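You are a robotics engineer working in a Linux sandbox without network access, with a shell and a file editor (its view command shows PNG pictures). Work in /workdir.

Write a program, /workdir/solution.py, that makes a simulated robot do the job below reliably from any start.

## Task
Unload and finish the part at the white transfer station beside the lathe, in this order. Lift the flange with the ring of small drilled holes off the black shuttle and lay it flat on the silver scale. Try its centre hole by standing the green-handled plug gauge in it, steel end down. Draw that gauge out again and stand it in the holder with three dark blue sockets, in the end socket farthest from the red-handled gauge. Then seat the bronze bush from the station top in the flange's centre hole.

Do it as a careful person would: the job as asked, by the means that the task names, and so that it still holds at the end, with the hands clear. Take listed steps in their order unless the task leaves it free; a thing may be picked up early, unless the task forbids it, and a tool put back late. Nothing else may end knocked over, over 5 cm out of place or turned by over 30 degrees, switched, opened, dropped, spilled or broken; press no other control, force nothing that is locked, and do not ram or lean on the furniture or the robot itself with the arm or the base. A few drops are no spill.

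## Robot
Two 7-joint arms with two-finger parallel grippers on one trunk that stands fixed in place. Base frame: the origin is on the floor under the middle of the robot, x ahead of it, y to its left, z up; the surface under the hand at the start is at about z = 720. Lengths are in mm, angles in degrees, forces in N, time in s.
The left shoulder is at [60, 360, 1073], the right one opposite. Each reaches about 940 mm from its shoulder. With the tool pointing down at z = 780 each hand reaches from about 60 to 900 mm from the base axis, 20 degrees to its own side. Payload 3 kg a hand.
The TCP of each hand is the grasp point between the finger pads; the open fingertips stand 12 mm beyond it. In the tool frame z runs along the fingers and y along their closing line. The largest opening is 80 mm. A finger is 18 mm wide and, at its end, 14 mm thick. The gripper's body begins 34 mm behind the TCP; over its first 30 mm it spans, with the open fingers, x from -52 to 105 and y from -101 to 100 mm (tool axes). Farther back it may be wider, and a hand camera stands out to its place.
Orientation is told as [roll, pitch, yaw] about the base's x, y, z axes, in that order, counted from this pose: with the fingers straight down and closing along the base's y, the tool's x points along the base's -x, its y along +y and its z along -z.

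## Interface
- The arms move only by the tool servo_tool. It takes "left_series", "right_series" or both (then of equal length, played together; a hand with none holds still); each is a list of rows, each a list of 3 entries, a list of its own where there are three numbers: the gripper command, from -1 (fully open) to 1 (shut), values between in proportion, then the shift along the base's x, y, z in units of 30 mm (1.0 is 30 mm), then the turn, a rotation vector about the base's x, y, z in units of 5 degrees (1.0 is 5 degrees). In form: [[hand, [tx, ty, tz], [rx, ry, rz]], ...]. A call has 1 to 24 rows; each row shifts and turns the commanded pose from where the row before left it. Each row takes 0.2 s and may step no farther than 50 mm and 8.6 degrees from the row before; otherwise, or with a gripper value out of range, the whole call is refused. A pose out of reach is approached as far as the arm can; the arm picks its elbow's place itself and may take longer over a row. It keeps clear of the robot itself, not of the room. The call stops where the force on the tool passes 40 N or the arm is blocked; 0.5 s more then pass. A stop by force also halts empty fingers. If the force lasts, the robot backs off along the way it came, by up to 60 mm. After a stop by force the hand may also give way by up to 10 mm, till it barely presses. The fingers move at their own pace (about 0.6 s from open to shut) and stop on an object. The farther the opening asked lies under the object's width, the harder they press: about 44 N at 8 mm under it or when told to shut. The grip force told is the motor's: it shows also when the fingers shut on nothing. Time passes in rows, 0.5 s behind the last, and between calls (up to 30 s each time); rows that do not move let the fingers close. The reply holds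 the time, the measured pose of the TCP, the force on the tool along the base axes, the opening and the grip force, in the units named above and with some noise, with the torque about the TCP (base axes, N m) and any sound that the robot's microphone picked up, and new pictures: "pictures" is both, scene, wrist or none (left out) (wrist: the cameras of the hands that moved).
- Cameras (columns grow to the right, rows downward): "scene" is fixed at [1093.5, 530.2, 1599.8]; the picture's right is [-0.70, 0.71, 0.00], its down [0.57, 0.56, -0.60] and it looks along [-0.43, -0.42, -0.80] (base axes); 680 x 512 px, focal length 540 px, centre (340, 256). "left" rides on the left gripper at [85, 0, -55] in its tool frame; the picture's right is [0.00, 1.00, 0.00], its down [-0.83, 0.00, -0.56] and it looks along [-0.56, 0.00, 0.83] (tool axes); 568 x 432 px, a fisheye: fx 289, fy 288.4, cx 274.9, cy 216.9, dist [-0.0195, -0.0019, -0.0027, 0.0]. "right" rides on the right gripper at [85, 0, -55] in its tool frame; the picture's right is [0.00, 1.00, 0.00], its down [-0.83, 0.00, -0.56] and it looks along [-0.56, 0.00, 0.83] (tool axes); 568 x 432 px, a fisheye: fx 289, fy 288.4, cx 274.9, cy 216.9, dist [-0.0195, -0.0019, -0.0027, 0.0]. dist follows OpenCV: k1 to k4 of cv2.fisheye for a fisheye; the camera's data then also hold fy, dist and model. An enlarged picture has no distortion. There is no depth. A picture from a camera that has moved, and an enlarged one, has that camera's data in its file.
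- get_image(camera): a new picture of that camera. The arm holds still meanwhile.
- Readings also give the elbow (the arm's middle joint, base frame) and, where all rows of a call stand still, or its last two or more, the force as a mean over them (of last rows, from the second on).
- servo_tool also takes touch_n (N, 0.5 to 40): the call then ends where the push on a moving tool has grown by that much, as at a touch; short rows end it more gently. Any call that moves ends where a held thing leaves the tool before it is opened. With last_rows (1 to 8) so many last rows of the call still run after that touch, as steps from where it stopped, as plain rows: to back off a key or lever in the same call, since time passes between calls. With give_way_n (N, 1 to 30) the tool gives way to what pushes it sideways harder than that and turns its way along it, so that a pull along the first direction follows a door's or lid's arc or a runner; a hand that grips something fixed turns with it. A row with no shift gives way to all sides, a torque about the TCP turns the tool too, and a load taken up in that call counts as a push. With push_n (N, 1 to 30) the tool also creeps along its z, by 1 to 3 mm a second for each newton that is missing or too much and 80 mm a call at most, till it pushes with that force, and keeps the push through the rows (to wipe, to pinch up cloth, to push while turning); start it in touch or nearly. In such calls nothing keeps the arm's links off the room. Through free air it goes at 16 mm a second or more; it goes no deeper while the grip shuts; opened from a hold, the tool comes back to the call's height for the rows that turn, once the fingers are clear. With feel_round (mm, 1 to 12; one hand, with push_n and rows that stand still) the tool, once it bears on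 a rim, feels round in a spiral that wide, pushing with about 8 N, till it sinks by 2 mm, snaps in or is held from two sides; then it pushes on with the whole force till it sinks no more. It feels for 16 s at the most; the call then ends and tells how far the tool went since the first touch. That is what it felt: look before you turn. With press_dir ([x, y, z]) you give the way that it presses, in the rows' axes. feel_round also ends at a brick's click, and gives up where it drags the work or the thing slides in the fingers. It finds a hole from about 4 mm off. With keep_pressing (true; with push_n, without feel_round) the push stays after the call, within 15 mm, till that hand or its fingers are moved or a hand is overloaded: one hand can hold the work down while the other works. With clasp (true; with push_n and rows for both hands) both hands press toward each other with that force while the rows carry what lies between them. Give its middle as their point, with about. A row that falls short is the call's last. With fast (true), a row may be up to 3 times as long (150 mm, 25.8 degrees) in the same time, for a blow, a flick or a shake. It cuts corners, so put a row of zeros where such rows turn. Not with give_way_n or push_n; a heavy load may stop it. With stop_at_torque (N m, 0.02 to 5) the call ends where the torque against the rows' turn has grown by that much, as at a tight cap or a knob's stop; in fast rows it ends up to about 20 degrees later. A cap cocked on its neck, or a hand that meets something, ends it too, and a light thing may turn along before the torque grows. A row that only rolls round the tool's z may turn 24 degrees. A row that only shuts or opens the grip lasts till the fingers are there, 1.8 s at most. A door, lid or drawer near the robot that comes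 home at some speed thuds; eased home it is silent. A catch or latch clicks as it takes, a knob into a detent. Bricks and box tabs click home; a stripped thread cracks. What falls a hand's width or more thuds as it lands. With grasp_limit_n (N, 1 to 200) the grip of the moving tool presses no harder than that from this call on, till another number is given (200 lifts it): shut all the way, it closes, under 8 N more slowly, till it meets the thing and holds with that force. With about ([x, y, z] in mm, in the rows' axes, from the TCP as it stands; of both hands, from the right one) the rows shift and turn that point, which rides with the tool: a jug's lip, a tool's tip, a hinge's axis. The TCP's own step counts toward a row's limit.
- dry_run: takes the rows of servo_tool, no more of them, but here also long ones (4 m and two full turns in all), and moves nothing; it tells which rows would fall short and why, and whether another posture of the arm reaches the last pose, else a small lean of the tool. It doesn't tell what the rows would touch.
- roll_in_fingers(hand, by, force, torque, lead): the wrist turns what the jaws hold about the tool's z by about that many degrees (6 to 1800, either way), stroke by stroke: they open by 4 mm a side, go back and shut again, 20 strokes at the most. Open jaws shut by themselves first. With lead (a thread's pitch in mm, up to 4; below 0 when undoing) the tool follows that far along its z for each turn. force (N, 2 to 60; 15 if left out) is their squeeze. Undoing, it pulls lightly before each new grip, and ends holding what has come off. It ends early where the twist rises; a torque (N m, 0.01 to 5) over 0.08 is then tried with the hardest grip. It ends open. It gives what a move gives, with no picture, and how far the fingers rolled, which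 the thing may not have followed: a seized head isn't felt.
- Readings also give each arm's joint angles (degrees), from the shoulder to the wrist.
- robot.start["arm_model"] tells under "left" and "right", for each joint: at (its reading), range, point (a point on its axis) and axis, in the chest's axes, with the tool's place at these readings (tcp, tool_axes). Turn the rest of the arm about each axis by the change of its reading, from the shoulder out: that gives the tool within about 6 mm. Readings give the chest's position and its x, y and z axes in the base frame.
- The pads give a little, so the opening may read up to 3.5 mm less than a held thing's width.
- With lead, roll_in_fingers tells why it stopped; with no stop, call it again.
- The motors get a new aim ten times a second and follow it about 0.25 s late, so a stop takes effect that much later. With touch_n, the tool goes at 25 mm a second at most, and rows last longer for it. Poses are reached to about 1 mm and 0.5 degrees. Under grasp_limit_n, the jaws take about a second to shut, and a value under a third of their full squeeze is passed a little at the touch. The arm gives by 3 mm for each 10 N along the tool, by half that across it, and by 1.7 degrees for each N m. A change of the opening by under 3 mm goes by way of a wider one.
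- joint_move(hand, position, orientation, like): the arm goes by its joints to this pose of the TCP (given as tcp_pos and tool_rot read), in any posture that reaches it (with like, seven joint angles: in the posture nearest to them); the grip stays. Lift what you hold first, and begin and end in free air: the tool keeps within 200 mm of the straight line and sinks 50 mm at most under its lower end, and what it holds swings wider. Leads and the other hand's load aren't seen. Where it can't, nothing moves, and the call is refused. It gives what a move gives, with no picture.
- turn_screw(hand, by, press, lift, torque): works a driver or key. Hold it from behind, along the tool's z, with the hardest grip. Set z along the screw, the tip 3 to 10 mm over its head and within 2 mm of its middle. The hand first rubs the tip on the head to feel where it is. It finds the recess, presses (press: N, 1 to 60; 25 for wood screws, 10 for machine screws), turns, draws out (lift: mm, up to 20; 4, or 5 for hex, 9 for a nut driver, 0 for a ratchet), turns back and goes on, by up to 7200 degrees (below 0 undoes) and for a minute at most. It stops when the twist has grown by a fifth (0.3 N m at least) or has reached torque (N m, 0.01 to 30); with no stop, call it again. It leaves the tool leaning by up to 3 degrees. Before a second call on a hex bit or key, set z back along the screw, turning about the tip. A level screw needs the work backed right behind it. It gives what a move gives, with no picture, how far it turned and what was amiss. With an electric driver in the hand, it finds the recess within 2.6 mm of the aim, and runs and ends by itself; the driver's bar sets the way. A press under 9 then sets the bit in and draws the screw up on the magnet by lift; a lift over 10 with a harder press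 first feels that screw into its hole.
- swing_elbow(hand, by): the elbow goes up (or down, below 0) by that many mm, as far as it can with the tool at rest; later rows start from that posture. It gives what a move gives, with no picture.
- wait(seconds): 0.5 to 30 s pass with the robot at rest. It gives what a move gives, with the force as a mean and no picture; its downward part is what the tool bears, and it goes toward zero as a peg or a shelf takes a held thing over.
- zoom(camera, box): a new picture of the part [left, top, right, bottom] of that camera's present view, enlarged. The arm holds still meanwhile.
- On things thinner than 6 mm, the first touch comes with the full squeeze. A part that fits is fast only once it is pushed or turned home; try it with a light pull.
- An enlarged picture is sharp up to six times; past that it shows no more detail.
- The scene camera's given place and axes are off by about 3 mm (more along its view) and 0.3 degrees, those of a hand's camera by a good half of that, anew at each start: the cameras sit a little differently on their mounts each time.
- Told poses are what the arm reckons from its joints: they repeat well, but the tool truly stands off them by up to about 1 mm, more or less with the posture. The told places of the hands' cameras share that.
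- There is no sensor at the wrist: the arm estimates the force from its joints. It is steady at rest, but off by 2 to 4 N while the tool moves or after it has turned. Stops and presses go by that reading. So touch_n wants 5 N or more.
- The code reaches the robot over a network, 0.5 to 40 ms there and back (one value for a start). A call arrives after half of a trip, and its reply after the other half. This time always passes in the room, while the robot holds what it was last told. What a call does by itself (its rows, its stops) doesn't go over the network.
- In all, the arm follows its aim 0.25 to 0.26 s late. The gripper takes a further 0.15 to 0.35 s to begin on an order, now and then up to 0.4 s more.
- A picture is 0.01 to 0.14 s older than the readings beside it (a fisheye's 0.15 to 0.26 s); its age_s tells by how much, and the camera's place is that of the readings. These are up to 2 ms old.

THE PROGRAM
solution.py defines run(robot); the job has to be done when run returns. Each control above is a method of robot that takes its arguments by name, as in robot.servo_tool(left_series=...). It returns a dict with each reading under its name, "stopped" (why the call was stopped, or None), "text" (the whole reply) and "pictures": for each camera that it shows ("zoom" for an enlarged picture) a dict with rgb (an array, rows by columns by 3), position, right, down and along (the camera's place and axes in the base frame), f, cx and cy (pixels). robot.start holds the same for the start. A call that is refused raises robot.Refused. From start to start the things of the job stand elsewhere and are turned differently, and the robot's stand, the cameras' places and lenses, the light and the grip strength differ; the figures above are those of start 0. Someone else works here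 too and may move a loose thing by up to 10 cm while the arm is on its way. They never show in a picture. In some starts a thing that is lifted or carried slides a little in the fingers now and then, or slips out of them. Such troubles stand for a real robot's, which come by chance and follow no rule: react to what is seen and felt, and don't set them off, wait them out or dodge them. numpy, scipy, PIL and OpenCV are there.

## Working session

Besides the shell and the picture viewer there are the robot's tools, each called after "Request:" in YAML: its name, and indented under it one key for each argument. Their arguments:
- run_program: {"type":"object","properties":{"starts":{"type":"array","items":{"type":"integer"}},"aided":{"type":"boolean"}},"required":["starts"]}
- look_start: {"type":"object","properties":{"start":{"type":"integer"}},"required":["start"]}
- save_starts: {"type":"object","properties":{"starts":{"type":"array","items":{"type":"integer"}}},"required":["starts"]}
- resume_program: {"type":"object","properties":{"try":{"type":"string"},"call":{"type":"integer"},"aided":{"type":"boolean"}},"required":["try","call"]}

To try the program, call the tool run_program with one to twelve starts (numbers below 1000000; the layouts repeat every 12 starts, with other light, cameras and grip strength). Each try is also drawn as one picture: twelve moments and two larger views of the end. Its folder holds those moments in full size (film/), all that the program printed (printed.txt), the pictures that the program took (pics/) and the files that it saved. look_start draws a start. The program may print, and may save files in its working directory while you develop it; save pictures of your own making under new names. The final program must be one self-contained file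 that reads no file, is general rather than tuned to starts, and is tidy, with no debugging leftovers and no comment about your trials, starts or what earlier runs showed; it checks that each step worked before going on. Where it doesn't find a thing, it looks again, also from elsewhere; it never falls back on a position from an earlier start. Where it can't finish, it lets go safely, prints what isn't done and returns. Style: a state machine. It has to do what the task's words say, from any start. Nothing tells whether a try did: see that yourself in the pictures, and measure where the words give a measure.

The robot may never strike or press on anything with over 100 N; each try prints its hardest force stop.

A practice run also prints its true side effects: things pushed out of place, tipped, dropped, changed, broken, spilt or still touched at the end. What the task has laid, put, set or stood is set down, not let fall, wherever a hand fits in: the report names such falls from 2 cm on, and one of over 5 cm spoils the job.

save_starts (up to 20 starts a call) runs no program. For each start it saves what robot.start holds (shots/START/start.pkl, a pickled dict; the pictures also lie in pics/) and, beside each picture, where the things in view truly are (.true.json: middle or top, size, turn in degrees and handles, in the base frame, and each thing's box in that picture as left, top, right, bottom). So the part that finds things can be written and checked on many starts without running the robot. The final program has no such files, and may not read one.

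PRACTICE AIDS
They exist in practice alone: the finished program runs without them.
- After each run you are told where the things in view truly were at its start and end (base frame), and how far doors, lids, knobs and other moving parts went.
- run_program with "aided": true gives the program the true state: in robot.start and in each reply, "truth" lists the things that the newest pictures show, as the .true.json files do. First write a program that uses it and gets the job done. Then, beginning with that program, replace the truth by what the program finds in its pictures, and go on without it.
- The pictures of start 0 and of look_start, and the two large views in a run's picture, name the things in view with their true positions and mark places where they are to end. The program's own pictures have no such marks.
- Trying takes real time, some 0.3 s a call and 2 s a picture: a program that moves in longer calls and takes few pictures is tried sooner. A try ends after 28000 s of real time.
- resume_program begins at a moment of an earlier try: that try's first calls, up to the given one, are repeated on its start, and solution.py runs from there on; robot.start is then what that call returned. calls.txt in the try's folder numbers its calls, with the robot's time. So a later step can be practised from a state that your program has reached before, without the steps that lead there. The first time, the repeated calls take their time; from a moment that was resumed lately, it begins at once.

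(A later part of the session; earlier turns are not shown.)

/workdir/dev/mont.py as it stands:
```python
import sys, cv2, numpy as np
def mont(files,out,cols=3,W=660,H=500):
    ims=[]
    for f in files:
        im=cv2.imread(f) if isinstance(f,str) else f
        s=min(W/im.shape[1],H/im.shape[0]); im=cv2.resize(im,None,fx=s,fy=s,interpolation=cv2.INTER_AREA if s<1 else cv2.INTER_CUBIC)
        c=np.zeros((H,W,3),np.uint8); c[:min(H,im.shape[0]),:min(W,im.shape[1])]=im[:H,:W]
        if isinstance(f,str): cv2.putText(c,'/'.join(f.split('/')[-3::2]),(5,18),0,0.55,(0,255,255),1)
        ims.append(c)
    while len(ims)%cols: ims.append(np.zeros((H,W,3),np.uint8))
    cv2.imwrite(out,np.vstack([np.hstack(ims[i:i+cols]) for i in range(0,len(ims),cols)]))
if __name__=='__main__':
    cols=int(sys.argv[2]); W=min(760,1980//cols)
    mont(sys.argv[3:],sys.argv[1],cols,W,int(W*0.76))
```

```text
== #291 t=385 cpu=54 recover [bush -> flange] left at [ 878.8  180.   803.9  -29.4   65.  -195.5] w 34.3
== #292 t=388 cpu=54 carry [bush -> flange] left at [ 878.6  180.3  847.5  -30.    65.1 -196.1] w 34.3
    route left [877, 177, 812, -28, 64, -195] room 20 (0.0s)
    review #294: flange [874.8 180.6 743.2] tilt 4.3 err [ -7.2   5.6 -10.8] true tilt 0 g2.1
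    hold #296 [ -0.5   2.2  32.7 -28.   69.  -18.7] bush [876.9 182.7 819.7] tilt 3.9 err [ 0.9  3.7 -3.3] true tilt 11 [0.62, 0.66]
    route left [877, 178, 811, -29, 65, -195] room 20 (0.0s)
== #297 t=393 cpu=56 align [bush -> flange] left at [ 878.5  180.5  804.3  -30.2   65.2 -196.3] w 34.3
    hold #299 [ -0.5   2.2  32.7 -28.   69.  -18.7] bush [876.7 183.3 785.7] tilt 3.9 err [ 0.7  4.3 -3.3] true tilt 11 [0.62, 0.63]
Setback while going to seat the bush in the flange: the flange is not where it was seen.
== #300 t=393 cpu=57 give_up [bush -> flange] left at [ 878.5  180.5  804.3  -30.2   65.2 -196.3] w 34.3
Not done: seat the bush in the flange.
cpu 57

start 8: the program ran to its end; ended at 126 s after 84 calls; force stops 0; side effects: go gauge is still touched; picture: runs/009_start8/film.png
truly, at the start (base frame, mm): drilled flange middle [840.0, 149.0, 798.0], turned -90.0 degrees; parts scale middle [756.0, -110.0, 729.0], turned 156.0 degrees; green plug gauge middle [357.0, 176.0, 777.0], turned 44.0 degrees; drilled flange bore top [840.0, 145.0, 783.0], turned -34.0 degrees; left gauge socket top [360.0, 106.0, 728.0], turned -90.0 degrees; bronze bush middle [390.0, -195.0, 734.0], turned 70.0 degrees; red plug gauge middle [360.0, -11.0, 785.0], turned -90.0 degrees; gauge holder middle [360.0, 48.0, 736.0], turned -90.0 degrees; parts scale tare button middle [741.0, -9.0, 739.0], slid to -0.0 (shut 0.0, open 2.0); socket middle [340.0, 329.0, 734.0], turned -90.0 degrees; shuttle middle [840.0, 150.0, 757.0], slid to 0.0 (shut 0.0, open 340.0)
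truly, at the end (base frame, mm): drilled flange middle [789.0, -129.0, 754.0], turned -118.0 degrees; parts scale middle [756.0, -110.0, 729.0], turned 156.0 degrees; green plug gauge middle [731.0, -127.0, 860.0], turned -87.0 degrees; drilled flange bore top [789.0, -129.0, 738.0], turned -63.0 degrees; bronze bush middle [390.0, -195.0, 734.0], turned 70.0 degrees; parts scale tare button middle [741.0, -9.0, 739.0], slid to -0.0 (shut 0.0, open 2.0); shuttle middle [840.0, 150.0, 757.0], slid to 0.0 (shut 0.0, open 340.0)
truly, parts that move: parts scale tare button slides from 0 (shut) to 2 (open) mm: -0 at the start, -0 to -0 on the way, -0 at the end; shuttle slides from 0 (shut) to 340 (open) mm: 0 at the start, 0 to 0 on the way, 0 at the end; shuttle valve turns from -40 (shut) to 40 (open) degrees: -40 at the start, -40 to -40 on the way, -40 at the end; station air cock turns from 0 (shut) to 90 (open) degrees: 90 at the start, 90 to 90 on the way, 90 at the end
ft at [ 756.2 -112.   917.1    1.1   22.2 -150.8] w 15.2
    route left [799, -129, 882, 2, 27, 1] room -167 (0.0s)
Setback while going to stand the green gauge in the flange's centre hole: the left arm did not get through (it fell short).
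== #79 t=121 cpu=20 recover [green gauge -> flange] left at [ 756.2 -112.   917.1    1.1   22.2 -150.8] w 15.2
== #79 t=121 cpu=20 carry [green gauge -> flange] left at [ 756.2 -112.   917.1    1.1   22.2 -150.8] w 15.2
    route left [799, -129, 882, 2, 27, 1] room -167 (0.0s)
Setback while going to stand the green gauge in the flange's centre hole: the left arm did not get through (it fell short).
== #80 t=122 cpu=20 recover [green gauge -> flange] left at [ 756.2 -112.   917.1    1.1   22.2 -150.8] w 15.2
== #80 t=122 cpu=20 carry [green gauge -> flange] left at [ 756.2 -112.   917.1    1.1   22.2 -150.8] w 15.2
    route left [799, -129, 882, 2, 27, 1] room -167 (0.0s)
Setback while going to stand the green gauge in the flange's centre hole: the left arm did not get through (it fell short).
== #81 t=123 cpu=20 recover [green gauge -> flange] left at [ 756.2 -112.   917.1    1.1   22.2 -150.8] w 15.2
== #81 t=123 cpu=20 carry [green gauge -> flange] left at [ 756.2 -112.   917.1    1.1   22.2 -150.8] w 15.2
    route left [799, -129, 882, 2, 27, 1] room -167 (0.0s)
Setback while going to stand the green gauge in the flange's centre hole: the left arm did not get through (it fell short).
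== #82 t=124 cpu=20 recover [green gauge -> flange] left at [ 756.2 -112.   917.2    1.1   22.2 -150.8] w 15.2
== #82 t=124 cpu=20 carry [green gauge -> flange] left at [ 756.2 -112.   917.2    1.1   22.2 -150.8] w 15.2
    route left [799, -129, 882, 2, 27, 1] room -167 (0.0s)
Setback while going to stand the green gauge in the flange's centre hole: the left arm did not get through (it fell short).
== #83 t=125 cpu=20 recover [green gauge -> flange] left at [ 756.2 -112.   917.1    1.1   22.2 -150.8] w 15.2
== #83 t=125 cpu=20 carry [green gauge -> flange] left at [ 756.2 -112.   917.1    1.1   22.2 -150.8] w 15.2
    route left [799, -129, 882, 2, 27, 1] room -167 (0.0s)
Setback while going to stand the green gauge in the flange's centre hole: the left arm did not get through (it fell short).
== #84 t=126 cpu=20 give_up [green gauge -> flange] left at [ 756.2 -112.   917.1    1.1   22.2 -150.8] w 15.2
Not done: stand the green gauge in the flange's centre hole; stand the green gauge in the holder; seat the bush in the flange.
cpu 20

start 10: the program ran to its end; ended at 532 s after 275 calls; force stops 0; side effects: none; picture: runs/009_start10/film.png
truly, at the start (base frame, mm): drilled flange middle [840.0, 149.0, 798.0], turned -90.0 degrees; parts scale middle [716.0, -42.0, 729.0], turned 69.0 degrees; green plug gauge middle [350.0, 192.0, 777.0], turned 29.0 degrees; drilled flange bore top [840.0, 145.0, 783.0], turned -34.0 degrees; left gauge socket top [328.0, 50.0, 728.0], turned -90.0 degrees; bronze bush middle [599.0, -205.0, 734.0], turned 24.0 degrees; parts scale tare button middle [816.0, -22.0, 739.0], slid to -0.0 (shut 0.0, open 2.0); socket middle [308.0, 270.0, 734.0], turned -90.0 degrees
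truly, at the end (base frame, mm): drilled flange middle [735.0, -46.0, 754.0], turned -98.0 degrees; parts scale middle [716.0, -42.0, 729.0], turned 69.0 degrees; green plug gauge middle [327.0, 48.0, 785.0], turned -47.0 degrees; drilled flange bore top [735.0, -46.0, 738.0], turned -43.0 degrees; left gauge socket top [328.0, 49.0, 728.0], turned -90.0 degrees; bronze bush middle [733.0, -44.0, 772.0], turned -7.0 degrees; parts scale tare button middle [816.0, -22.0, 739.0], slid to -0.0 (shut 0.0, open 2.0); shuttle middle [840.0, 150.0, 757.0], slid to 0.2 (shut 0.0, open 340.0); socket middle [308.0, 270.0, 734.0], turned -90.0 degrees
truly, parts that move: parts scale tare button slides from 0 (shut) to 2 (open) mm: -0 at the start, -0 to -0 on the way, -0 at the end; shuttle slides from 0 (shut) to 340 (open) mm: 0 at the start, 0 to 0.2 on the way, 0.2 at the end; station air cock turns from 0 (shut) to 90 (open) degrees: 90 at the start, 90 to 90 on the way, 90 at the end; shuttle valve turns from -40 (shut) to 40 (open) degrees: -40 at the start, -40 to -40 on the way, -40 at the end
nge] left at [439.  228.5 974.6   0.1   0.4  -0.2] w 49.9
== #238 t=398 cpu=86 locate [bush -> flange] left at [ 439.   228.6 1020.     0.1    0.4   -0.2] w 56.1
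    route left [322, 69, 975, 0, 0, 0] room 34 (0.0s)
    review #241: bush [732.9 -42.6 776.7] tilt 98.9 err [-0.1  1.4  4.7] true tilt 43 g1.8
Setback while going to seat the bush in the flange: no hand can take the bush there.
== #241 t=401 cpu=107 recover [bush -> flange] left at [322.3  68.7 975.2   0.    0.4  -0.2] w 56.1
== #243 t=424 cpu=107 locate [bush -> flange] left at [ 322.1   68.9 1019.8    0.1    0.4   -0.2] w 56.1
    route left [430, 450, 1083, 0, 0, 0] room 42 (0.0s)
    route right [746, -39, 975, 0, 0, 0] room 41 (0.0s)
Setback while going to seat the bush in the flange: no hand can take the bush there.
== #248 t=435 cpu=120 recover [bush -> flange] right at [745.3 -39.3 973.6   0.    0.3  -0.1] w 79.4
== #250 t=452 cpu=120 locate [bush -> flange] right at [ 745.9  -38.7 1019.     0.     0.3   -0.1] w 79.4
    route right [745, -39, 975, 0, 0, 0] room 32 (0.0s)
Setback while going to seat the bush in the flange: no hand can take the bush there.
== #253 t=454 cpu=132 recover [bush -> flange] right at [744.8 -39.5 974.4   0.    0.3  -0.1] w 79.4
== #255 t=469 cpu=132 locate [bush -> flange] right at [ 744.6  -39.6 1019.6    0.     0.3   -0.1] w 79.4
    route right [744, -41, 975, 0, 0, 0] room 34 (0.0s)
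Setback while going to seat the bush in the flange: no hand can take the bush there.
== #258 t=470 cpu=143 recover [bush -> flange] right at [744.2 -40.2 974.1   0.    0.3  -0.1] w 79.4
== #260 t=485 cpu=143 locate [bush -> flange] right at [ 744.   -40.4 1018.7    0.     0.3   -0.1] w 79.4
    route right [744, -41, 975, 0, 0, 0] room 35 (0.0s)
    route right [430, -450, 1083, 0, 0, 0] room 44 (0.0s)
    route left [439, 28, 975, 0, 0, 0] room 36 (0.0s)
Setback while going to seat the bush in the flange: no hand can take the bush there.
== #268 t=503 cpu=162 recover [bush -> flange] left at [439.5  28.6 974.5   0.    0.4  -0.2] w 56.1
== #270 t=519 cpu=162 locate [bush -> flange] left at [ 439.4   28.5 1019.8    0.     0.4   -0.2] w 56.1
    route left [430, 450, 1083, 0, 0, 0] room 43 (0.0s)
    route right [743, -41, 975, 0, 0, 0] room 44 (0.0s)
Setback while going to seat the bush in the flange: no hand can take the bush there.
== #275 t=530 cpu=174 give_up [bush -> flange] right at [742.7 -41.5 973.9   0.    0.3  -0.1] w 79.4
Not done: seat the bush in the flange.
cpu 174

start 11: the program ran to its end; ended at 343 s after 185 calls; force stops 0; side effects: none; picture: runs/009_start11/film.png
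truly, at the start (base frame, mm): drilled flange middle [840.0, 149.0, 798.0], turned -90.0 degrees; parts scale middle [798.0, -116.0, 729.0], turned -76.0 degrees; green plug gauge middle [357.0, 186.0, 777.0], turned -169.0 degrees; drilled flange bore top [840.0, 145.0, 783.0], turned -34.0 degrees; left gauge socket top [360.0, 111.0, 728.0], turned -90.0 degrees; bronze bush middle [437.0, -166.0, 734.0], turned -159.0 degrees; socket middle [340.0, 335.0, 734.0], turned -90.0 degrees; gauge holder middle [360.0, 53.0, 736.0], turned -90.0 degrees; parts scale tare button middle [727.0, -190.0, 739.0], slid to -0.0 (shut 0.0, open 2.0); red plug gauge middle [360.0, -7.0, 785.0], turned -90.0 degrees; shuttle middle [840.0, 150.0, 757.0], slid to 0.0 (shut 0.0, open 340.0)
truly, at the end (base frame, mm): drilled flange middle [799.0, -115.0, 754.0], turned -129.0 degrees; parts scale middle [798.0, -116.0, 729.0], turned -76.0 degrees; green plug gauge middle [502.0, -42.0, 733.0], turned -165.0 degrees; drilled flange bore top [799.0, -115.0, 738.0], turned -74.0 degrees; left gauge socket top [360.0, 111.0, 728.0], turned -90.0 degrees; bronze bush middle [437.0, -166.0, 734.0], turned -159.0 degrees; red plug gauge middle [360.0, -7.0, 785.0], turned -90.0 degrees; gauge holder middle [360.0, 53.0, 736.0], turned -90.0 degrees; parts scale tare button middle [727.0, -190.0, 739.0], slid to -0.0 (shut 0.0, open 2.0); socket middle [340.0, 335.0, 734.0], turned -90.0 degrees; shuttle middle [840.0, 150.0, 757.0], slid to 0.0 (shut 0.0, open 340.0)
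truly, parts that move: parts scale tare button slides from 0 (shut) to 2 (open) mm: -0 at the start, -0 to -0 on the way, -0 at the end; shuttle slides from 0 (shut) to 340 (open) mm: 0 at the start, 0 to 0 on the way, 0 at the end; jog handwheel turns from 0 (shut) to 360 (open) degrees: 0 at the start, 0 to 0 on the way, 0 at the end; shuttle valve turns from -40 (shut) to 40 (open) degrees: -40 at the start, -40 to -40 on the way, -40 at the end; station air cock turns from 0 (shut) to 90 (open) degrees: 90 at the start, 90 to 90 on the way, 90 at the end
uge -> holder] left at [487.2  15.  973.8   0.   -0.2  -0.1] w 80.1
== #162 t=282 cpu=62 locate [green gauge -> holder] left at [ 487.    15.4 1019.3    0.    -0.2   -0.1] w 80.1
    route left [488, 15, 975, 0, 0, 0] room 38 (0.0s)
    review #164: green gauge [499.3 -41.  740.6] tilt 95.2 err [-2.7  1.   7.6] true tilt 94 g1.0
Setback while going to stand the green gauge in the holder: no hand can take the green gauge there.
== #165 t=283 cpu=72 recover [green gauge -> holder] left at [487.5  14.9 974.4   0.   -0.2  -0.1] w 80.1
== #167 t=296 cpu=72 locate [green gauge -> holder] left at [ 487.7   14.7 1019.     0.    -0.2   -0.1] w 80.1
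    route left [488, 15, 975, 0, 0, 0] room 38 (0.0s)
    review #169: green gauge [499.2 -40.9 741.2] tilt 95.6 err [-2.8  1.1  8.2] true tilt 94 g1.0
Setback while going to stand the green gauge in the holder: no hand can take the green gauge there.
== #170 t=298 cpu=82 recover [green gauge -> holder] left at [488.4  14.9 974.3   0.   -0.2  -0.1] w 80.1
== #172 t=311 cpu=82 locate [green gauge -> holder] left at [ 487.7   15.  1019.4    0.    -0.2   -0.1] w 80.1
    route left [488, 15, 975, 0, 0, 0] room 38 (0.0s)
    review #174: green gauge [499.2 -40.7 741.4] tilt 95.8 err [-2.8  1.3  8.4] true tilt 94 g1.0
Setback while going to stand the green gauge in the holder: no hand can take the green gauge there.
== #175 t=312 cpu=92 recover [green gauge -> holder] left at [487.7  15.  974.1   0.   -0.2  -0.1] w 80.1
== #177 t=326 cpu=92 locate [green gauge -> holder] left at [ 487.5   15.2 1018.9    0.    -0.2   -0. ] w 80.1
    route left [488, 15, 975, 0, 0, 0] room 38 (0.0s)
    review #179: green gauge [499.7 -40.8 740.1] tilt 95.9 err [-2.3  1.2  7.1] true tilt 94 g1.0
Setback while going to stand the green gauge in the holder: no hand can take the green gauge there.
== #180 t=327 cpu=102 recover [green gauge -> holder] left at [488.1  14.6 974.4   0.   -0.2  -0.1] w 80.1
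== #182 t=341 cpu=102 locate [green gauge -> holder] left at [ 488.    14.8 1018.8    0.    -0.2   -0.1] w 80.1
    route left [488, 15, 975, 0, 0, 0] room 38 (0.0s)
    review #184: green gauge [499.7 -41.  740. ] tilt 95.1 err [-2.3  1.   7. ] true tilt 94 g1.0
Setback while going to stand the green gauge in the holder: no hand can take the green gauge there.
== #185 t=342 cpu=114 give_up [green gauge -> holder] left at [488.3  14.6 973.8   0.   -0.2  -0.1] w 80.1
Not done: stand the green gauge in the holder; seat the bush in the flange.
cpu 114

start 21: the program ran to its end; ended at 250 s after 175 calls; force stops 0; side effects: none; picture: runs/009_start21/film.png
truly, at the start (base frame, mm): drilled flange middle [771.0, 346.0, 798.0], turned -45.0 degrees; parts scale middle [810.0, 101.0, 729.0], turned 109.0 degrees; green plug gauge middle [356.0, 101.0, 777.0], turned 7.0 degrees; drilled flange bore top [774.0, 343.0, 783.0], turned 11.0 degrees; left gauge socket top [468.0, -29.0, 728.0], turned -45.0 degrees; bronze bush middle [603.0, -47.0, 734.0], turned -150.0 degrees; red plug gauge middle [551.0, -112.0, 785.0], turned -45.0 degrees; gauge holder middle [509.0, -70.0, 736.0], turned -45.0 degrees; socket middle [296.0, 115.0, 734.0], turned -45.0 degrees; shuttle middle [770.0, 347.0, 757.0], slid to 0.0 (shut 0.0, open 340.0)
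truly, at the end (base frame, mm): drilled flange middle [809.0, 100.0, 754.0], turned -41.0 degrees; parts scale middle [810.0, 101.0, 729.0], turned 109.0 degrees; green plug gauge middle [468.0, -29.0, 785.0], turned -54.0 degrees; drilled flange bore top [809.0, 100.0, 738.0], turned 14.0 degrees; left gauge socket top [468.0, -29.0, 728.0], turned -45.0 degrees; bronze bush middle [809.0, 100.0, 753.0], turned -137.0 degrees
truly, parts that move: shuttle slides from 0 (shut) to 340 (open) mm: 0 at the start, 0 to 0 on the way, 0 at the end; parts scale tare button slides from 0 (shut) to 2 (open) mm: -0 at the start, -0 to -0 on the way, -0 at the end; station air cock turns from 0 (shut) to 90 (open) degrees: 90 at the start, 90 to 90 on the way, 90 at the end; shuttle valve turns from -40 (shut) to 40 (open) degrees: -40 at the start, -40 to -40 on the way, -40 at the end
 [603, -50, 822, 0, -12, -72] [809, 99, 822, 0, -12, -72] room 16 (0.0s)
    hold #146 [  0.7   0.6  30.3  -0.5 -12.2   0.1] bush [687.6  12.5 805.1] tilt 0.6 err [ 0.6 -1.5  1.1] true tilt 0 [0.68, 0.84]
    route left [810, 98, 821, -1, -12, -72] room 23 (0.0s)
== #147 t=212 cpu=26 align [bush -> flange] left at [809.6  98.6 820.8  -0.6 -12.  -71.8] w 34.8
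    hold #149 [  1.5   0.4  30.3  -0.5 -12.2   0.1] bush [808.7 100.  804.5] tilt 0.3 err [-0.3 -1.   0.5] true tilt 0 [0.86, 0.91]
    inspect #150 flange [810.3  99.7 755. ] tilt 0.2 err [ 0.3 -1.3  1. ] true tilt 0 [0.74, 0.74]
    hold #153 [  0.9   0.5  30.3  -0.5 -12.2   0.1] bush [810.3  98.9 783.9] tilt 0.3 err [ 0.3 -2.1  0.9] true tilt 0 [0.83, 0.83]
    inspect #154 flange [810.4  99.8 754.7] tilt 0.1 err [ 0.4 -1.2  0.7] true tilt 0 [0.73, 0.73]
== #159 t=218 cpu=27 lower [bush -> flange] left at [811.6  98.6 800.7  -0.6 -12.2 -71.7] w 34.8
      #160 left {'touch_n': 10.0} [812.2, 98.9, 795.4] [-0.5, -12.2, -72.2] F [-1.0, 0.8, 1.9] w 34.8 stopped in row 5 (left hand): the force on the tool changed by as much as was asked; the commanded p 
      #161 left {'push_n': 10, 'press_dir': [0, 0, -1], 'feel_round': 5} [809.3, 97.3, 778.1] [0.0, -12.1, -72.2] F [-0.8, 0.4, 2.2] w 34.8 stopped in row 6 (left hand): it sank and bears again, or is held from two sides; the commanded pose ['the left tool went since the first touch: [-3.0, -1.5, -17.2]']
      #162 left {'touch_n': 10.0} [809.4, 97.3, 778.1] [0.0, -12.1, -72.2] F [-0.1, 0.7, 0.7] w 34.8 stopped in row 4 (left hand): the force on the tool changed by as much as was asked; the commanded p 
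== #162 t=226 cpu=27 release [bush -> flange] left at [809.4  97.3 778.1   0.  -12.1 -72.2] w 34.8
== #163 t=227 cpu=27 press_home [bush -> flange] left at [809.3  97.3 778.1   0.  -12.1 -72.2] w 55.9
      #167 left {'touch_n': 14} [809.5, 101.7, 780.9] [0.0, -12.1, -72.2] F [0.5, 1.4, 0.5] w 11.7 stopped in row 13 (left hand): the force on the tool changed by as much as was asked; the commanded  
== #169 t=238 cpu=27 verify [bush -> flange] left at [809.5 102.8 825.7   0.  -12.1 -72.2] w 80.1
    inspect #172 bush [808.9  98.5 753.7] tilt 0.0 err [-0.1 -1.5  0.7] true tilt 0 [0.98, 1.0]
Done: seat the bush in the flange.
== #172 t=240 cpu=28 finish [bush -> flange] left at [809.5 102.8 825.7   0.  -12.1 -72.2] w 80.1
    route left [788, 166, 975, 0, 0, -72] room 36 (0.0s)
    route left [430, 450, 1083, 0, 0, 0] room 45 (0.0s)
The job is done.
cpu 29
```

```bash
cd /workdir; cat > dev/show.sh <<'E'
#!/bin/bash
# show.sh run from to
f=$(ls /workdir/runs/$1/dbg.txt /workdir/runs/$1/printed.txt 2>/dev/null | head -1)
sed -e 's/np.float64(\([0-9.]*\))/\1/g; s/stopped in row \([0-9]*\) ([a-z]* hand): /STOP /; s/the force on the tool changed by as much as was asked.*/touch/; s/; the commanded pos[e ]*//; s/Setback while going to [^:]*:/SETBACK/; s/  */ /g; s/green gauge/G/g; s/\[ /[/g; s/true tilt/tt/; s/the [a-z]* tool went since the first touch/went/' $f | grep -v "^ route" | awk -v a=${2:-0} -v b=${3:-9999} '{ if (match($0,/#[0-9]+/)) {n=substr($0,RSTART+1,RLENGTH-1)+0; if(n>0)c=n}; if (c>=a && c<=b) print }' | cut -c1-${W:-190}
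E
chmod +x dev/show.sh; for s in 0 1 2 3 4 5 6 7 8 10 11 21; do echo "--- $s"; dev/show.sh 009_start$s | grep -E "TRUTH|SETBACK|sound|heard|left the|leaves" | uniq | head -7 | cut -c1-170; done
```

```text
--- 0
SETBACK the G does not go down.
SETBACK the right arm did not get through (STOP the force on the tool passed its limit at 43 N (the readings are from after the stop)is now the measured one).
--- 1
 TRUTH moved drilled flange [784.0, -130.0, 754.0] -> [782.0, -125.0, 754.0] tilt 0
--- 2
SETBACK the fingers met something before they were round the flange.
 TRUTH moved drilled flange [795.0, -195.0, 754.0] -> [799.0, -194.0, 754.0] tilt 0
SETBACK the bush does not go down.
 TRUTH moved drilled flange [799.0, -194.0, 754.0] -> [798.0, -191.0, 754.0] tilt 0
 TRUTH moved drilled flange [798.0, -191.0, 754.0] -> [797.0, -184.0, 754.0] tilt 0
SETBACK the bush does not go down.
 TRUTH moved drilled flange [798.0, -181.0, 754.0] -> [797.0, -167.0, 754.0] tilt 0
--- 3
SETBACK the right arm did not get through (STOP the arm was blocked (forearm on something outside)is now the measured one).
 TRUTH moved drilled flange [865.0, 102.0, 754.0] -> [871.0, 108.0, 754.0] tilt 0
SETBACK the bush is not where it was seen.
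SETBACK no hand can take the bush there.
--- 4
 TRUTH moved parts scale [628.0, -551.0, 729.0] -> [682.0, -526.0, 729.0] tilt 0
 #82 right {} [525.6, -388.4, 882.8] [-0.2, 20.2, 42.7] F [2.1, -0.3, -0.8] w 0.0 STOP the held thing left the toolis now the measured 
SETBACK the G is not in the fingers.
 TRUTH moved drilled flange [681.0, -526.0, 754.0] -> [681.0, -529.0, 754.0] tilt 0
SETBACK the fingers met something before they were round the G.
 #213 right {} [443.7, -404.8, 776.8] [0.1, 20.0, 70.7] F [-0.8, -0.8, 0.9] w 0.0 STOP the held thing left the toolis now the measured 
SETBACK the bush is not in the fingers.
--- 5
 TRUTH moved parts scale [790.0, -547.0, 729.0] -> [717.0, -528.0, 729.0] tilt 0
SETBACK the G is not in the fingers.
 TRUTH moved green plug gauge [419.0, -418.0, 771.0] -> [462.0, -430.0, 733.0] tilt 94
SETBACK the fingers met something before they were round the G.
SETBACK no hand can take the G there.
SETBACK the G or something near it has moved.
SETBACK no hand can take the G there.
--- 6
 TRUTH moved bronze bush [658.0, -46.0, 734.0] -> [631.0, -1.0, 734.0] tilt 0
SETBACK the bush or something near it has moved.
 TRUTH moved drilled flange [882.0, 168.0, 754.0] -> [886.0, 168.0, 754.0] tilt 0
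SETBACK the bush does not go down.
 TRUTH moved drilled flange [886.0, 168.0, 754.0] -> [881.0, 169.0, 754.0] tilt 0
SETBACK the bush does not go down.
SETBACK the left arm did not get through (it fell short).
--- 7
 TRUTH moved drilled flange [878.0, 158.0, 754.0] -> [875.0, 157.0, 754.0] tilt 0
SETBACK the G does not go down.
 TRUTH moved drilled flange [875.0, 157.0, 754.0] -> [870.0, 160.0, 754.0] tilt 0
 TRUTH moved drilled flange [869.0, 160.0, 754.0] -> [864.0, 163.0, 754.0] tilt 0
SETBACK the bush does not go down.
 TRUTH moved drilled flange [862.0, 164.0, 754.0] -> [861.0, 165.0, 757.0] tilt 5
 TRUTH moved drilled flange [861.0, 165.0, 757.0] -> [866.0, 169.0, 762.0] tilt 16
--- 8
 TRUTH moved drilled flange [756.0, -110.0, 754.0] -> [789.0, -129.0, 754.0] tilt 0
SETBACK the flange has moved.
SETBACK the left arm did not get through (it fell short).
--- 10
 #20 left {} [742.9, 71.0, 836.6] [-0.9, -9.6, -80.1] F [0.0, -2.5, -0.1] w 0.0 STOP the held thing left the toolis now the measured o 
SETBACK the flange is not in the fingers.
 TRUTH moved drilled flange [719.0, -32.0, 754.0] -> [725.0, -33.0, 754.0] tilt 0
SETBACK the bush does not go down.
 TRUTH moved drilled flange [725.0, -33.0, 754.0] -> [733.0, -46.0, 754.0] tilt 0
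SETBACK the bush does not rest where it should.
SETBACK no hand can take the bush there.
--- 11
SETBACK the G is not in the fingers.
 TRUTH moved green plug gauge [504.0, -13.0, 776.0] -> [502.0, -42.0, 733.0] tilt 94
SETBACK no hand can take the G there.
--- 21
```

```bash
cd /workdir; W=150 dev/show.sh 009_start4 70 300 | grep -v "^==.*\(recover\|release\|verify\)" | cut -c1-140 | head -120
```

```text
 review #71: G [335.7 -218.6 777.5] tilt 0.0 err [0.7 1.4 0.5] tt 0 g1.1
 plan right hold [0. 0. 92. 0. 20. 0.] pose [335.7 -218.6 812. 0. 20. 43.5] spot None cost 1.0 (0.2s)
== #71 t=118 cpu=14 approach [G -> flange] right at [324.4 -209.9 974.6 -0.2 0. 44.8] w 79.9
 inspect #74 G [335.2 -218.8 777.5] tilt 0.0 err [0.2 1.2 0.5] tt 0 [0.96, 0.96]
== #74 t=121 cpu=15 grip [G -> flange] right at [334.8 -218.2 856.6 0.1 19.9 43.7] w 50.0
 #78 right {'touch_n': 10.0} [335.5, -218.8, 812.0] [0.1, 19.8, 43.7] F [-0.2, 0.0, 0.3] w 50.0 
== #81 t=133 cpu=15 carry [G -> flange] right at [334.6 -218.8 861.5 0.1 20.2 43.7] w 16.9
 #82 right {} [525.6, -388.4, 882.8] [-0.2, 20.2, 42.7] F [2.1, -0.3, -0.8] w 0.0 STOP the held thing left the toolis now the measured 
SETBACK the G is not in the fingers.
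== #84 t=142 cpu=15 locate [G -> flange] right at [525. -387.5 928.1 -0.1 20.2 42.6] w 49.9
 review #86: G [463.2 -323.9 777.5] tilt 0.0 err [5.2 7.1 -7.5] tt 0 g1.3
 plan right hold [0. 0. 92. 0. 20. 0.] pose [463.2 -323.9 812. -0. 20. 44.2] spot None cost 0.2 (0.2s)
 review #89: G [460.5 -326.7 777.5] tilt 0.0 err [2.5 4.3 -7.5] tt 0 g1.1
 plan right hold [0. 0. 92. 0. 20. 0.] pose [460.5 -326.7 812. 0. 20. 44.8] spot None cost 0.2 (0.2s)
== #89 t=149 cpu=17 approach [G -> flange] right at [462.1 -323.7 975.4 0.2 0. 44.2] w 49.9
 review #91: G [458.5 -329.4 777.5] tilt 0.0 err [0.5 1.6 -7.5] tt 0 g0.8
 inspect #92 G [458.8 -328.6 777.5] tilt 0.0 err [0.8 2.4 -7.5] tt 0 [0.74, 0.8]
== #92 t=152 cpu=18 grip [G -> flange] right at [459.7 -326.3 857.2 0.2 20.1 44.7] w 49.9
 #99 right {'touch_n': 10.0} [459.2, -328.8, 811.8] [-0.2, 19.8, 44.7] F [-0.4, 1.0, 0.4] w 49.9 
== #106 t=172 cpu=18 carry [G -> flange] right at [458.8 -328.3 861.9 -0.2 20.3 44.6] w 15.5
 hold #110 [2.5 -1.1 88. -0.1 21.7 -0. ] G [574.5 -434.1 852.7] tilt 1.4 err [-0.5 1.9 -4.3] tt 0 [0.56, 0.7]
== #111 t=179 cpu=19 align [G -> flange] right at [682.8 -524.5 879.1 -0.3 21.7 42.1] w 15.5
 hold #113 [2.4 -0.5 88. -0.1 21.7 -0. ] G [680.8 -525.8 848.6] tilt 0.2 err [0.8 1.2 -4.4] tt 1 [0.76, 0.78]
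 inspect #114 flange [680.5 -525.3 755.9] tilt 0.1 err [-0.5 0.7 1.9] tt 0 [0.68, 0.68]
 hold #117 [2.2 -0.5 88. -0.1 21.7 -0. ] G [680.8 -525.3 828.1] tilt 0.2 err [-0.2 1.7 -4.9] tt 1 [0.74, 0.8]
 inspect #118 flange [680.4 -525.2 755.9] tilt 0.1 err [-0.6 0.8 1.9] tt 0 [0.68, 0.67]
== #119 t=184 cpu=22 lower [G -> flange] right at [682.8 -524. 858.7 -0.3 21.7 42.1] w 15.5
 #120 right {'touch_n': 10.0} [683.0, -524.2, 847.4] [-0.4, 22.0, 42.1] F [-0.1, -0.1, -1.1] w 15.5 STOP touch
 TRUTH moved drilled flange [681.0, -526.0, 754.0] -> [681.0, -529.0, 754.0] tilt 0
 #121 right {'push_n': 10, 'press_dir': [0, 0, -1], 'feel_round': 5} [687.2, -523.9, 841.8] [0.3, 21.5, 42.6] F [-1.6, 1.3, 0.3] w 15.5 STOP
 #122 right {'touch_n': 10.0} [687.4, -523.9, 841.6] [0.3, 21.5, 42.7] F [-0.1, -0.8, 0.2] w 15.5 STOP touch
 review #126: G [684.2 -525.7 797.4] tilt 0.0 err [0.2 1.3 -18.6] tt 4 g0.8
 inspect #127 G [684.4 -525.6 797.4] tilt 0.0 err [0.4 1.4 -18.6] tt 4 [0.63, 0.72]
Done: stand the G in the flange's centre hole.
== #127 t=204 cpu=23 locate [G -> holder] right at [687.4 -523.8 886.7 0.3 21.5 42.6] w 49.5
 plan right hold [0. 0. 92. 0. 20. 0.] pose [684.4 -525.6 831.9 0. 20. 38.1] spot None cost 11.4 (0.1s)
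== #127 t=204 cpu=23 approach [G -> holder] right at [687.4 -523.8 886.7 0.3 21.5 42.6] w 49.5
 inspect #130 G [680.9 -527.9 797.4] tilt 0.0 err [-3.1 -0.9 -18.6] tt 4 [0.64, 0.69]
== #130 t=206 cpu=24 grip [G -> holder] right at [684.5 -525.4 877. -0.1 19.7 38. ] w 49.5
 #137 right {'touch_n': 10.0} [681.5, -528.1, 841.4] [0.1, 19.8, 38.1] F [0.0, -0.2, 2.0] w 49.5 STOP touch
 #138 right {'touch_n': 14} [683.0, -527.2, 840.6] [-0.4, 19.6, 37.9] F [0.7, 0.1, 0.8] w 49.5 STOP touch
SETBACK the fingers met something before they were round the G.
== #140 t=220 cpu=24 locate [G -> holder] right at [683.5 -527.3 885. -0.4 19.6 37.9] w 49.5
 plan right hold [0. 0. 92. 0. 20. 0.] pose [680.9 -527.9 831.9 0. 20. 33.7] spot None cost 11.4 (0.1s)
== #140 t=220 cpu=25 approach [G -> holder] right at [683.5 -527.3 885. -0.4 19.6 37.9] w 49.5
 review #142: G [687. -524.7 797.4] tilt 0.0 err [2. 2.3 -17.6] tt 5 g0.8
 inspect #143 G [687.1 -524.6 797.4] tilt 0.0 err [2.1 2.4 -17.6] tt 5 [0.58, 0.68]
== #143 t=222 cpu=25 grip [G -> holder] right at [681.7 -528.3 877. -0.1 20.2 33.8] w 49.5
 #150 right {'touch_n': 10.0} [688.0, -525.1, 838.5] [-0.3, 19.8, 33.7] F [-0.3, 0.5, 0.8] w 49.5 STOP touch
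 #151 right {'touch_n': 14} [689.3, -524.7, 838.0] [-0.3, 19.8, 33.7] F [-0.4, -1.0, 9.9] w 49.5 
SETBACK the fingers met something before they were round the G.
== #153 t=236 cpu=25 locate [G -> holder] right at [686.8 -524.5 877.1 -0.1 20.2 33.8] w 49.5
 plan right hold [0. 0. 92. 0. 20. 0.] pose [687.1 -524.6 831.9 0. 20. 31. ] spot None cost 11.3 (0.1s)
== #153 t=236 cpu=25 approach [G -> holder] right at [686.8 -524.5 877.1 -0.1 20.2 33.8] w 49.5
 inspect #156 G [687.3 -525. 797.4] tilt 0.0 err [2.3 2. -17.6] tt 5 [0.57, 0.67]
== #156 t=237 cpu=26 grip [G -> holder] right at [687.1 -524.7 877.3 -0.1 20.2 31. ] w 49.5
 #159 right {'touch_n': 10.0} [689.2, -525.0, 837.9] [-0.4, 19.7, 30.9] F [0.0, -1.6, -1.8] w 49.5 STOP touch
 #160 right {'touch_n': 14} [689.5, -525.4, 837.6] [-0.3, 19.9, 31.0] F [-0.3, 0.3, 10.5] w 49.5 
SETBACK the fingers met something before they were round the G.
== #162 t=247 cpu=26 locate [G -> holder] right at [687.2 -524.9 876.5 -0.1 20.2 31.1] w 49.5
 plan right hold [0. 0. 92. 0. 20. 0.] pose [687.3 -525. 831.9 0. 20. 35.2] spot None cost 11.4 (0.1s)
== #162 t=247 cpu=26 approach [G -> holder] right at [687.2 -524.9 876.5 -0.1 20.2 31.1] w 49.5
 inspect #165 G [684.4 -526.5 806. ] tilt 3.2 err [-0.6 1.5 -8. ] tt 4 [0.5, 0.69]
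== #165 t=248 cpu=28 grip [G -> holder] right at [687.7 -525.5 876.3 -0.1 20.2 35.2] w 49.5
 #168 right {'touch_n': 10.0} [683.7, -528.4, 840.6] [1.6, 17.2, 35.7] F [0.7, 1.2, -0.4] w 49.5 
== #171 t=261 cpu=28 carry [G -> holder] right at [683.7 -528.5 890.2 1.6 17.2 35.7] w 15.5
 hold #175 [-3.8 -0.3 93. 0.2 16.5 0. ] G [441. -417.4 840.7] tilt 2.8 err [1. 1.6 -8.3] tt 5 [0.53, 0.62]
== #176 t=269 cpu=29 align [G -> holder] right at [308.5 -365.9 870.4 0.3 16.5 40. ] w 15.5
 hold #178 [-3.2 -0.7 93. 0.2 16.5 0. ] G [310.5 -363.3 834.9] tilt 0.1 err [0.5 1.7 -8.1] tt 2 [0.64, 0.68]
 inspect #179 holder [310.3 -421. 736.5] tilt 0.0 err [0.3 1. 0.5] tt 0 [0.88, 0.91]
 hold #184 [-3.7 -0.3 93. 0.2 16.5 0. ] G [310.6 -363. 815.7] tilt 0.2 err [1.6 2. -8.3] tt 2 [0.66, 0.65]
 inspect #185 holder [310.2 -421. 736.5] tilt 0.0 err [0.2 1. 0.5] tt 0 [0.86, 0.88]
== #189 t=278 cpu=31 lower [G -> holder] right at [307.5 -365.3 851.2 0.3 16.6 40. ] w 15.5
 #190 right {'touch_n': 10.0} [307.6, -365.5, 813.0] [-0.2, 16.1, 39.9] F [0.7, 0.5, -2.2] w 15.5 
 inspect #195 G [308.5 -364.2 785.5] tilt 0.0 err [0.5 0.8 0.5] tt 0 [0.98, 0.98]
Done: stand the G in the holder.
== #195 t=289 cpu=31 locate [bush -> flange] right at [307.3 -364.8 858.3 -0.2 16.1 39.9] w 50.6
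 plan right hold [0. 0. 31. 0. 20. 0.] pose [444.1 -405.8 751. 0. 20. 70.4] spot None cost 15.3 (0.1s)
 plan right hold [0. 0. 31. 0. 20. 0.] pose [444.1 -405.8 751. 0. 20. 70.4] spot None cost 14.7 (0.2s)
== #198 t=296 cpu=32 approach [bush -> flange] right at [444. -406.2 974.8 -0.1 0.1 70.1] w 50.6
 inspect #201 bush [443.4 -405.1 734. ] tilt 0.0 err [-0.6 1.9 0. ] tt 0 [0.93, 0.92]
== #201 t=301 cpu=33 grip [bush -> flange] right at [444.1 -405.5 795.6 -0.3 19.6 69.9] w 56.5
 #208 right {'touch_n': 10.0} [443.5, -405.3, 751.4] [0.3, 20.0, 70.3] F [-0.5, 0.6, 0.4] w 56.5 
 #213 right {} [443.7, -404.8, 776.8] [0.1, 20.0, 70.7] F [-0.8, -0.8, 0.9] w 0.0 STOP the held thing left the toolis now the measured 
SETBACK the bush is not in the fingers.
== #215 t=320 cpu=33 locate [bush -> flange] right at [443.3 -405.1 820.9 0.1 20.1 70.7] w 56.0
 review #217: bush [442.6 -405.4 734. ] tilt 0.0 err [-0.4 2.6 0. ] tt 0 g1.1
 plan right hold [0. 0. 31. 0. 20. 0.] pose [442.6 -405.4 751. 0. 20. 70.1] spot None cost 14.8 (0.2s)
== #218 t=324 cpu=34 approach [bush -> flange] right at [389.1 -419.8 974.3 -0.1 0.3 70.7] w 56.0
 inspect #221 bush [442.2 -405.9 734. ] tilt 0.0 err [-0.8 2.1 0. ] tt 0 [0.91, 0.94]
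== #221 t=329 cpu=34 grip [bush -> flange] right at [442.2 -406.2 795.6 0.1 19.9 70. ] w 56.0
 #228 right {'touch_n': 10.0} [442.7, -406.2, 751.4] [0.0, 19.9, 70.0] F [1.1, 0.5, -0.4] w 56.0 
== #232 t=345 cpu=34 carry [bush -> flange] right at [442.1 -406. 800.2 0.3 19.7 70.1] w 35.3
 hold #236 [1.2 -0.4 31. -0. 20. -0. ] bush [558.5 -465.3 843.8] tilt 0.3 err [-0.5 1.7 -0.2] tt 0 [0.94, 0.92]
== #237 t=354 cpu=35 align [bush -> flange] right at [680.8 -524.2 821.4 0.1 19.8 71.8] w 35.3
 hold #239 [1.1 -0.6 33.3 -0.1 19.4 -0. ] bush [679.8 -525.2 802.1] tilt 0.4 err [-0.2 1.8 0.1] tt 0 [0.61, 0.95]
 inspect #240 flange [680.6 -525.7 755.4] tilt 0.3 err [-0.4 1.3 1.4] tt 0 [0.67, 0.67]
 hold #245 [1.1 -0.6 33.3 -0.1 19.4 -0. ] bush [680.3 -525.9 784.3] tilt 0.0 err [-0.7 1.1 -0.7] tt 1 [0.94, 0.95]
 inspect #246 flange [680.7 -526. 755.1] tilt 0.1 err [-0.3 1. 1.1] tt 0 [0.75, 0.75]
== #251 t=363 cpu=36 lower [bush -> flange] right at [681.3 -525.1 803.7 -0.2 19.4 71.7] w 35.3
 #252 right {'touch_n': 10.0} [682.3, -525.0, 797.5] [-0.2, 19.3, 71.7] F [0.1, -0.2, 0.9] w 35.3 STOP touch
 #253 right {'push_n': 10, 'press_dir': [0, 0, -1], 'feel_round': 5} [683.5, -517.5, 791.4] [-0.2, 19.6, 71.5] F [0.6, -1.8, 1.3] w 35.5 STO
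 #254 right {'touch_n': 10.0} [683.7, -516.8, 789.8] [-0.1, 19.5, 71.5] F [0.5, 1.0, -0.1] w 35.5 STOP touch
SETBACK the bush does not go down.
== #255 t=372 cpu=36 carry [bush -> flange] right at [683.1 -517.4 835. -0.1 19.5 71.4] w 35.3
 hold #259 [1.1 -0.6 33.3 -0.1 19.4 -0. ] bush [680.9 -523.1 809.3] tilt 0.1 err [0.9 6.9 -3.7] tt 28 [0.21, 0.28]
== #260 t=375 cpu=37 align [bush -> flange] right at [681.8 -525.9 823.9 -0.1 20.4 72. ] w 35.3
 hold #262 [1.1 -0.6 33.3 -0.1 19.4 -0. ] bush [680.8 -527.1 804.6] tilt 1.0 err [0.8 6.9 -3.4] tt 29 [0.25, 0.31]
 inspect #263 flange [680.6 -526.4 755.1] tilt 0.9 err [-0.4 0.6 1.1] tt 0 [0.7, 0.69]
 hold #270 [1.1 -0.6 33.3 -0.1 19.4 -0. ] bush [681.1 -526.6 784.1] tilt 0.2 err [1.1 6.4 -3.9] tt 28 [0.21, 0.41]
 inspect #271 flange [680.6 -525.9 754.8] tilt 0.1 err [-0.4 1.1 0.8] tt 0 [0.76, 0.76]
== #274 t=384 cpu=38 lower [bush -> flange] right at [681.8 -525.2 803. -0.2 19.3 71.9] w 35.3
 #275 right {'touch_n': 10.0} [682.2, -524.1, 793.1] [-0.2, 19.2, 71.9] F [0.6, 0.5, -1.8] w 35.3 STOP touch
 TRUTH moved drilled flange [682.0, -528.0, 754.0] -> [681.0, -531.0, 754.0] tilt 0
 #276 right {'push_n': 10, 'press_dir': [0, 0, -1], 'feel_round': 5} [684.6, -518.0, 783.2] [0.0, 19.7, 71.9] F [0.0, 1.2, -0.3] w 35.3 STOP
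 #277 right {'touch_n': 10.0} [684.7, -518.0, 783.1] [0.1, 19.7, 71.9] F [1.0, -0.1, -0.3] w 35.3 STOP touch
== #278 t=394 cpu=38 press_home [bush -> flange] right at [684.7 -517.9 783.1 0. 19.7 71.9] w 56.2
 #282 right {'touch_n': 14} [682.1, -522.0, 803.6] [-0.4, 19.9, 71.6] F [1.1, 0.2, 3.0] w 12.4 STOP touch
 review #286: now missing {'bush'}
SETBACK the bush is not where it was seen.
```

```bash
cd /workdir; ls runs/008_start9/pics | tail -22 | tr '\n' ' '; sed -n 148,160p runs/008_start9/calls.txt | cut -c1-200; grep -h "feel_round" runs/009*/printed.txt | sed -e 's/.*stopped in row//' | cut -c1-220
```

```text
166_left.json 166_left.png 167_zoom.json 167_zoom.png 169_left.json 169_left.png 170_zoom.json 170_zoom.png 171_zoom.json 171_zoom.png 173_left.json 173_left.png 174_zoom.json 174_zoom.png 175_zoom.json 175_zoom.png 191_left.json 191_left.png 192_zoom.json 192_zoom.png 195_left.json 195_left.png 148 200.0 s zoom
149 200.2 s zoom
150 201.4 s servo_tool
151 202.3 s servo_tool
152 204.1 s servo_tool
153 208.4 s servo_tool
154 209.7 s servo_tool
155 211.2 s servo_tool
156 212.9 s servo_tool
157 214.6 s servo_tool
158 215.5 s servo_tool
159 218.4 s servo_tool
160 220.3 s servo_tool
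 6 (left hand): it sank and bears again, or is held from two sides; the commanded pose ['the left tool went since the first touch: [4.7, -0.4, -9.3]']
 6 (left hand): the force on the tool passed its limit at 40 N (the readings are from  ['the left tool went since the first touch: [-2.4, -3.1, -16.4]']
 6 (right hand): it sank and bears again, or is held from two sides; the commanded pos ['the right tool went since the first touch: [-2.4, 4.6, -16.5]']
 6 (right hand): it sank and bears again, or is held from two sides; the commanded pos ['the right tool went since the first touch: [-1.9, 3.6, -5.7]']
      #205 right {'push_n': 10, 'press_dir': [0, 0, -1], 'feel_round': 5} [719.8, -35.8, 781.6] [3.1, 27.9, -39.1] F [0.9, 1.2, 6.5] w 35.3  ['the right tool went since the first touch: [-5.9, -2.1, -11.6]']
 6 (right hand): it sank and bears again, or is held from two sides; the commanded pos ['the right tool went since the first touch: [-1.0, -0.4, -26.0]']
 6 (right hand): it sank and bears again, or is held from two sides; the commanded pos ['the right tool went since the first touch: [-3.9, -1.4, -26.1]']
      #214 right {'push_n': 10, 'press_dir': [0, 0, -1], 'feel_round': 5} [800.1, -197.7, 789.6] [-0.3, 34.2, 96.2] F [3.8, 6.2, 7.6] w 35.3  ['the right tool went since the first touch: [4.7, -4.6, -5.1]']
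      #239 right {'push_n': 10, 'press_dir': [0, 0, -1], 'feel_round': 5} [797.0, -187.3, 789.3] [-4.9, 38.6, 103.0] F [-6.9, -4.1, 7.5] w 35.3  ['the right tool went since the first touch: [-1.3, 1.5, -3.8]']
      #265 right {'push_n': 10, 'press_dir': [0, 0, -1], 'feel_round': 5} [798.8, -179.6, 783.7] [-11.8, 39.4, 98.9] F [-3.7, 0.7, 7.8] w 35.3  ['the right tool went since the first touch: [1.1, 0.2, -8.1]']
 6 (right hand): it sank and bears again, or is held from two sides; the commanded pos ['the right tool went since the first touch: [4.1, -4.4, -7.2]']
      #312 right {'push_n': 10, 'press_dir': [0, 0, -1], 'feel_round': 5} [793.1, -167.5, 783.8] [-12.1, 40.0, 101.9] F [5.9, 1.8, 6.6] w 35.3  ['the right tool went since the first touch: [-3.4, -4.8, 0.1]']
 6 (left hand): it sank and bears again, or is held from two sides; the commanded pose ['the left tool went since the first touch: [0.3, -0.2, -24.5]']
 6 (left hand): it sank and bears again, or is held from two sides; the commanded pose ['the left tool went since the first touch: [-3.0, -1.5, -17.2]']
      #216 left {'push_n': 10, 'press_dir': [0, 0, -1], 'feel_round': 5} [857.0, 106.1, 782.1] [0.1, 28.6, -171.8] F [-0.6, -6.4, 6.3] w 35.0  ['the left tool went since the first touch: [-7.8, 4.7, -12.1]']
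 6 (right hand): it sank and bears again, or is held from two sides; the commanded pos ['the right tool went since the first touch: [4.2, 0.0, -5.5]']
 6 (right hand): it sank and bears again, or is held from two sides; the commanded pos ['the right tool went since the first touch: [1.3, 7.5, -6.0]']
 6 (right hand): it sank and bears again, or is held from two sides; the commanded pos ['the right tool went since the first touch: [1.9, 5.9, -9.5]']
 6 (left hand): it sank and bears again, or is held from two sides; the commanded pose ['the left tool went since the first touch: [0.7, 0.0, -14.8]']
 6 (left hand): it sank and bears again, or is held from two sides; the commanded pose ['the left tool went since the first touch: [-3.1, -2.4, -5.7]']
      #182 left {'push_n': 10, 'press_dir': [0, 0, -1], 'feel_round': 5} [884.4, 170.1, 788.9] [9.0, 11.2, -139.0] F [-1.6, -1.3, 7.3] w 34.6  ['the left tool went since the first touch: [0.4, 3.3, -3.8]']
 6 (left hand): it sank and bears again, or is held from two sides; the commanded pose ['the left tool went since the first touch: [4.4, -3.5, -6.1]']
      #181 left {'push_n': 10, 'press_dir': [0, 0, -1], 'feel_round': 5} [869.5, 169.4, 786.7] [1.4, 26.9, -158.3] F [-4.6, -3.4, 7.1] w 34.8  ['the left tool went since the first touch: [0.5, 9.3, -7.4]']
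      #202 left {'push_n': 10, 'press_dir': [0, 0, -1], 'feel_round': 5} [868.2, 167.7, 786.4] [-22.5, 46.2, -174.0] F [-2.6, 3.3, 6.1] w 34.8  ['the left tool went since the first touch: [5.5, 2.7, -3.1]']
```

```bash
cd /workdir; python3 dev/mont.py /tmp/m.png 2 runs/008_start9/pics/{173_left,174_zoom,175_zoom,192_zoom}.png; python3 -c "
import cv2;print(cv2.imread('/tmp/m.png').shape)"; W=200 dev/show.sh 009_start0 70 110 | grep -v "^==" 
```

```text
(1154, 1520, 3)
 inspect #70 flange [881.3 148.2 754.3] tilt 7.3 err [-0.7 -1.8 0.3] tt 0 [0.72, 0.71]
 #76 left {'touch_n': 10.0} [880.0, 150.0, 856.3] [-0.1, 19.9, 164.8] F [1.4, 3.2, -0.7] w 15.6 STOP touch
 #77 left {'push_n': 10, 'press_dir': [0, 0, -1], 'feel_round': 5} [884.6, 149.5, 847.1] [1.2, 19.9, 165.8] F [0.5, 1.0, 0.7] w 15.6 STOP it sank and bears again, or is held from two sides['went: [4.7
 #78 left {'touch_n': 10.0} [884.6, 149.4, 846.9] [1.1, 19.9, 165.8] F [-0.8, -0.5, 0.2] w 15.6 STOP touch
SETBACK the G does not go down.
 hold #83 [1.1 -1.4 90.9 0.1 22. 0. ] G [884.8 147.6 857.7] tilt 2.0 err [1.8 -2.4 1.7] tt 2 [0.6, 0.85]
 hold #86 [0.2 -2. 90.9 0.1 22. 0. ] G [885. 147.6 851.6] tilt 3.1 err [2. -2.4 1.6] tt 3 [0.83, 0.87]
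 inspect #87 flange [879.7 148.2 753. ] tilt 2.6 err [0.7 -0.8 -1. ] tt 0 [0.74, 0.77]
 hold #93 [0.3 -1.7 90.9 0.1 22. 0. ] G [878.6 148.3 825.3] tilt 0.2 err [1.6 -1.7 1.3] tt 0 [0.82, 0.82]
 inspect #94 flange [880.3 148.1 754.2] tilt 3.9 err [1.3 -0.9 0.2] tt 0 [0.68, 0.69]
 #100 left {'touch_n': 10.0} [878.7, 149.5, 830.6] [0.0, 22.2, -153.9] F [-0.5, 1.3, 0.8] w 15.6 STOP touch
 inspect #105 G [879.5 148.2 795.8] tilt 0.0 err [1.5 -1.8 0.8] tt 0 [0.9, 0.98]
Done: stand the G in the flange's centre hole.
 plan left hold [0. 0. 92. 0. 28. 0.] pose [879.5 148.2 830.3 0. 28. -159.4] spot None cost 16.0 (0.2s)
 inspect #108 G [879.6 147.8 795.8] tilt 0.0 err [1.6 -2.2 0.8] tt 0 [0.87, 0.97]
```

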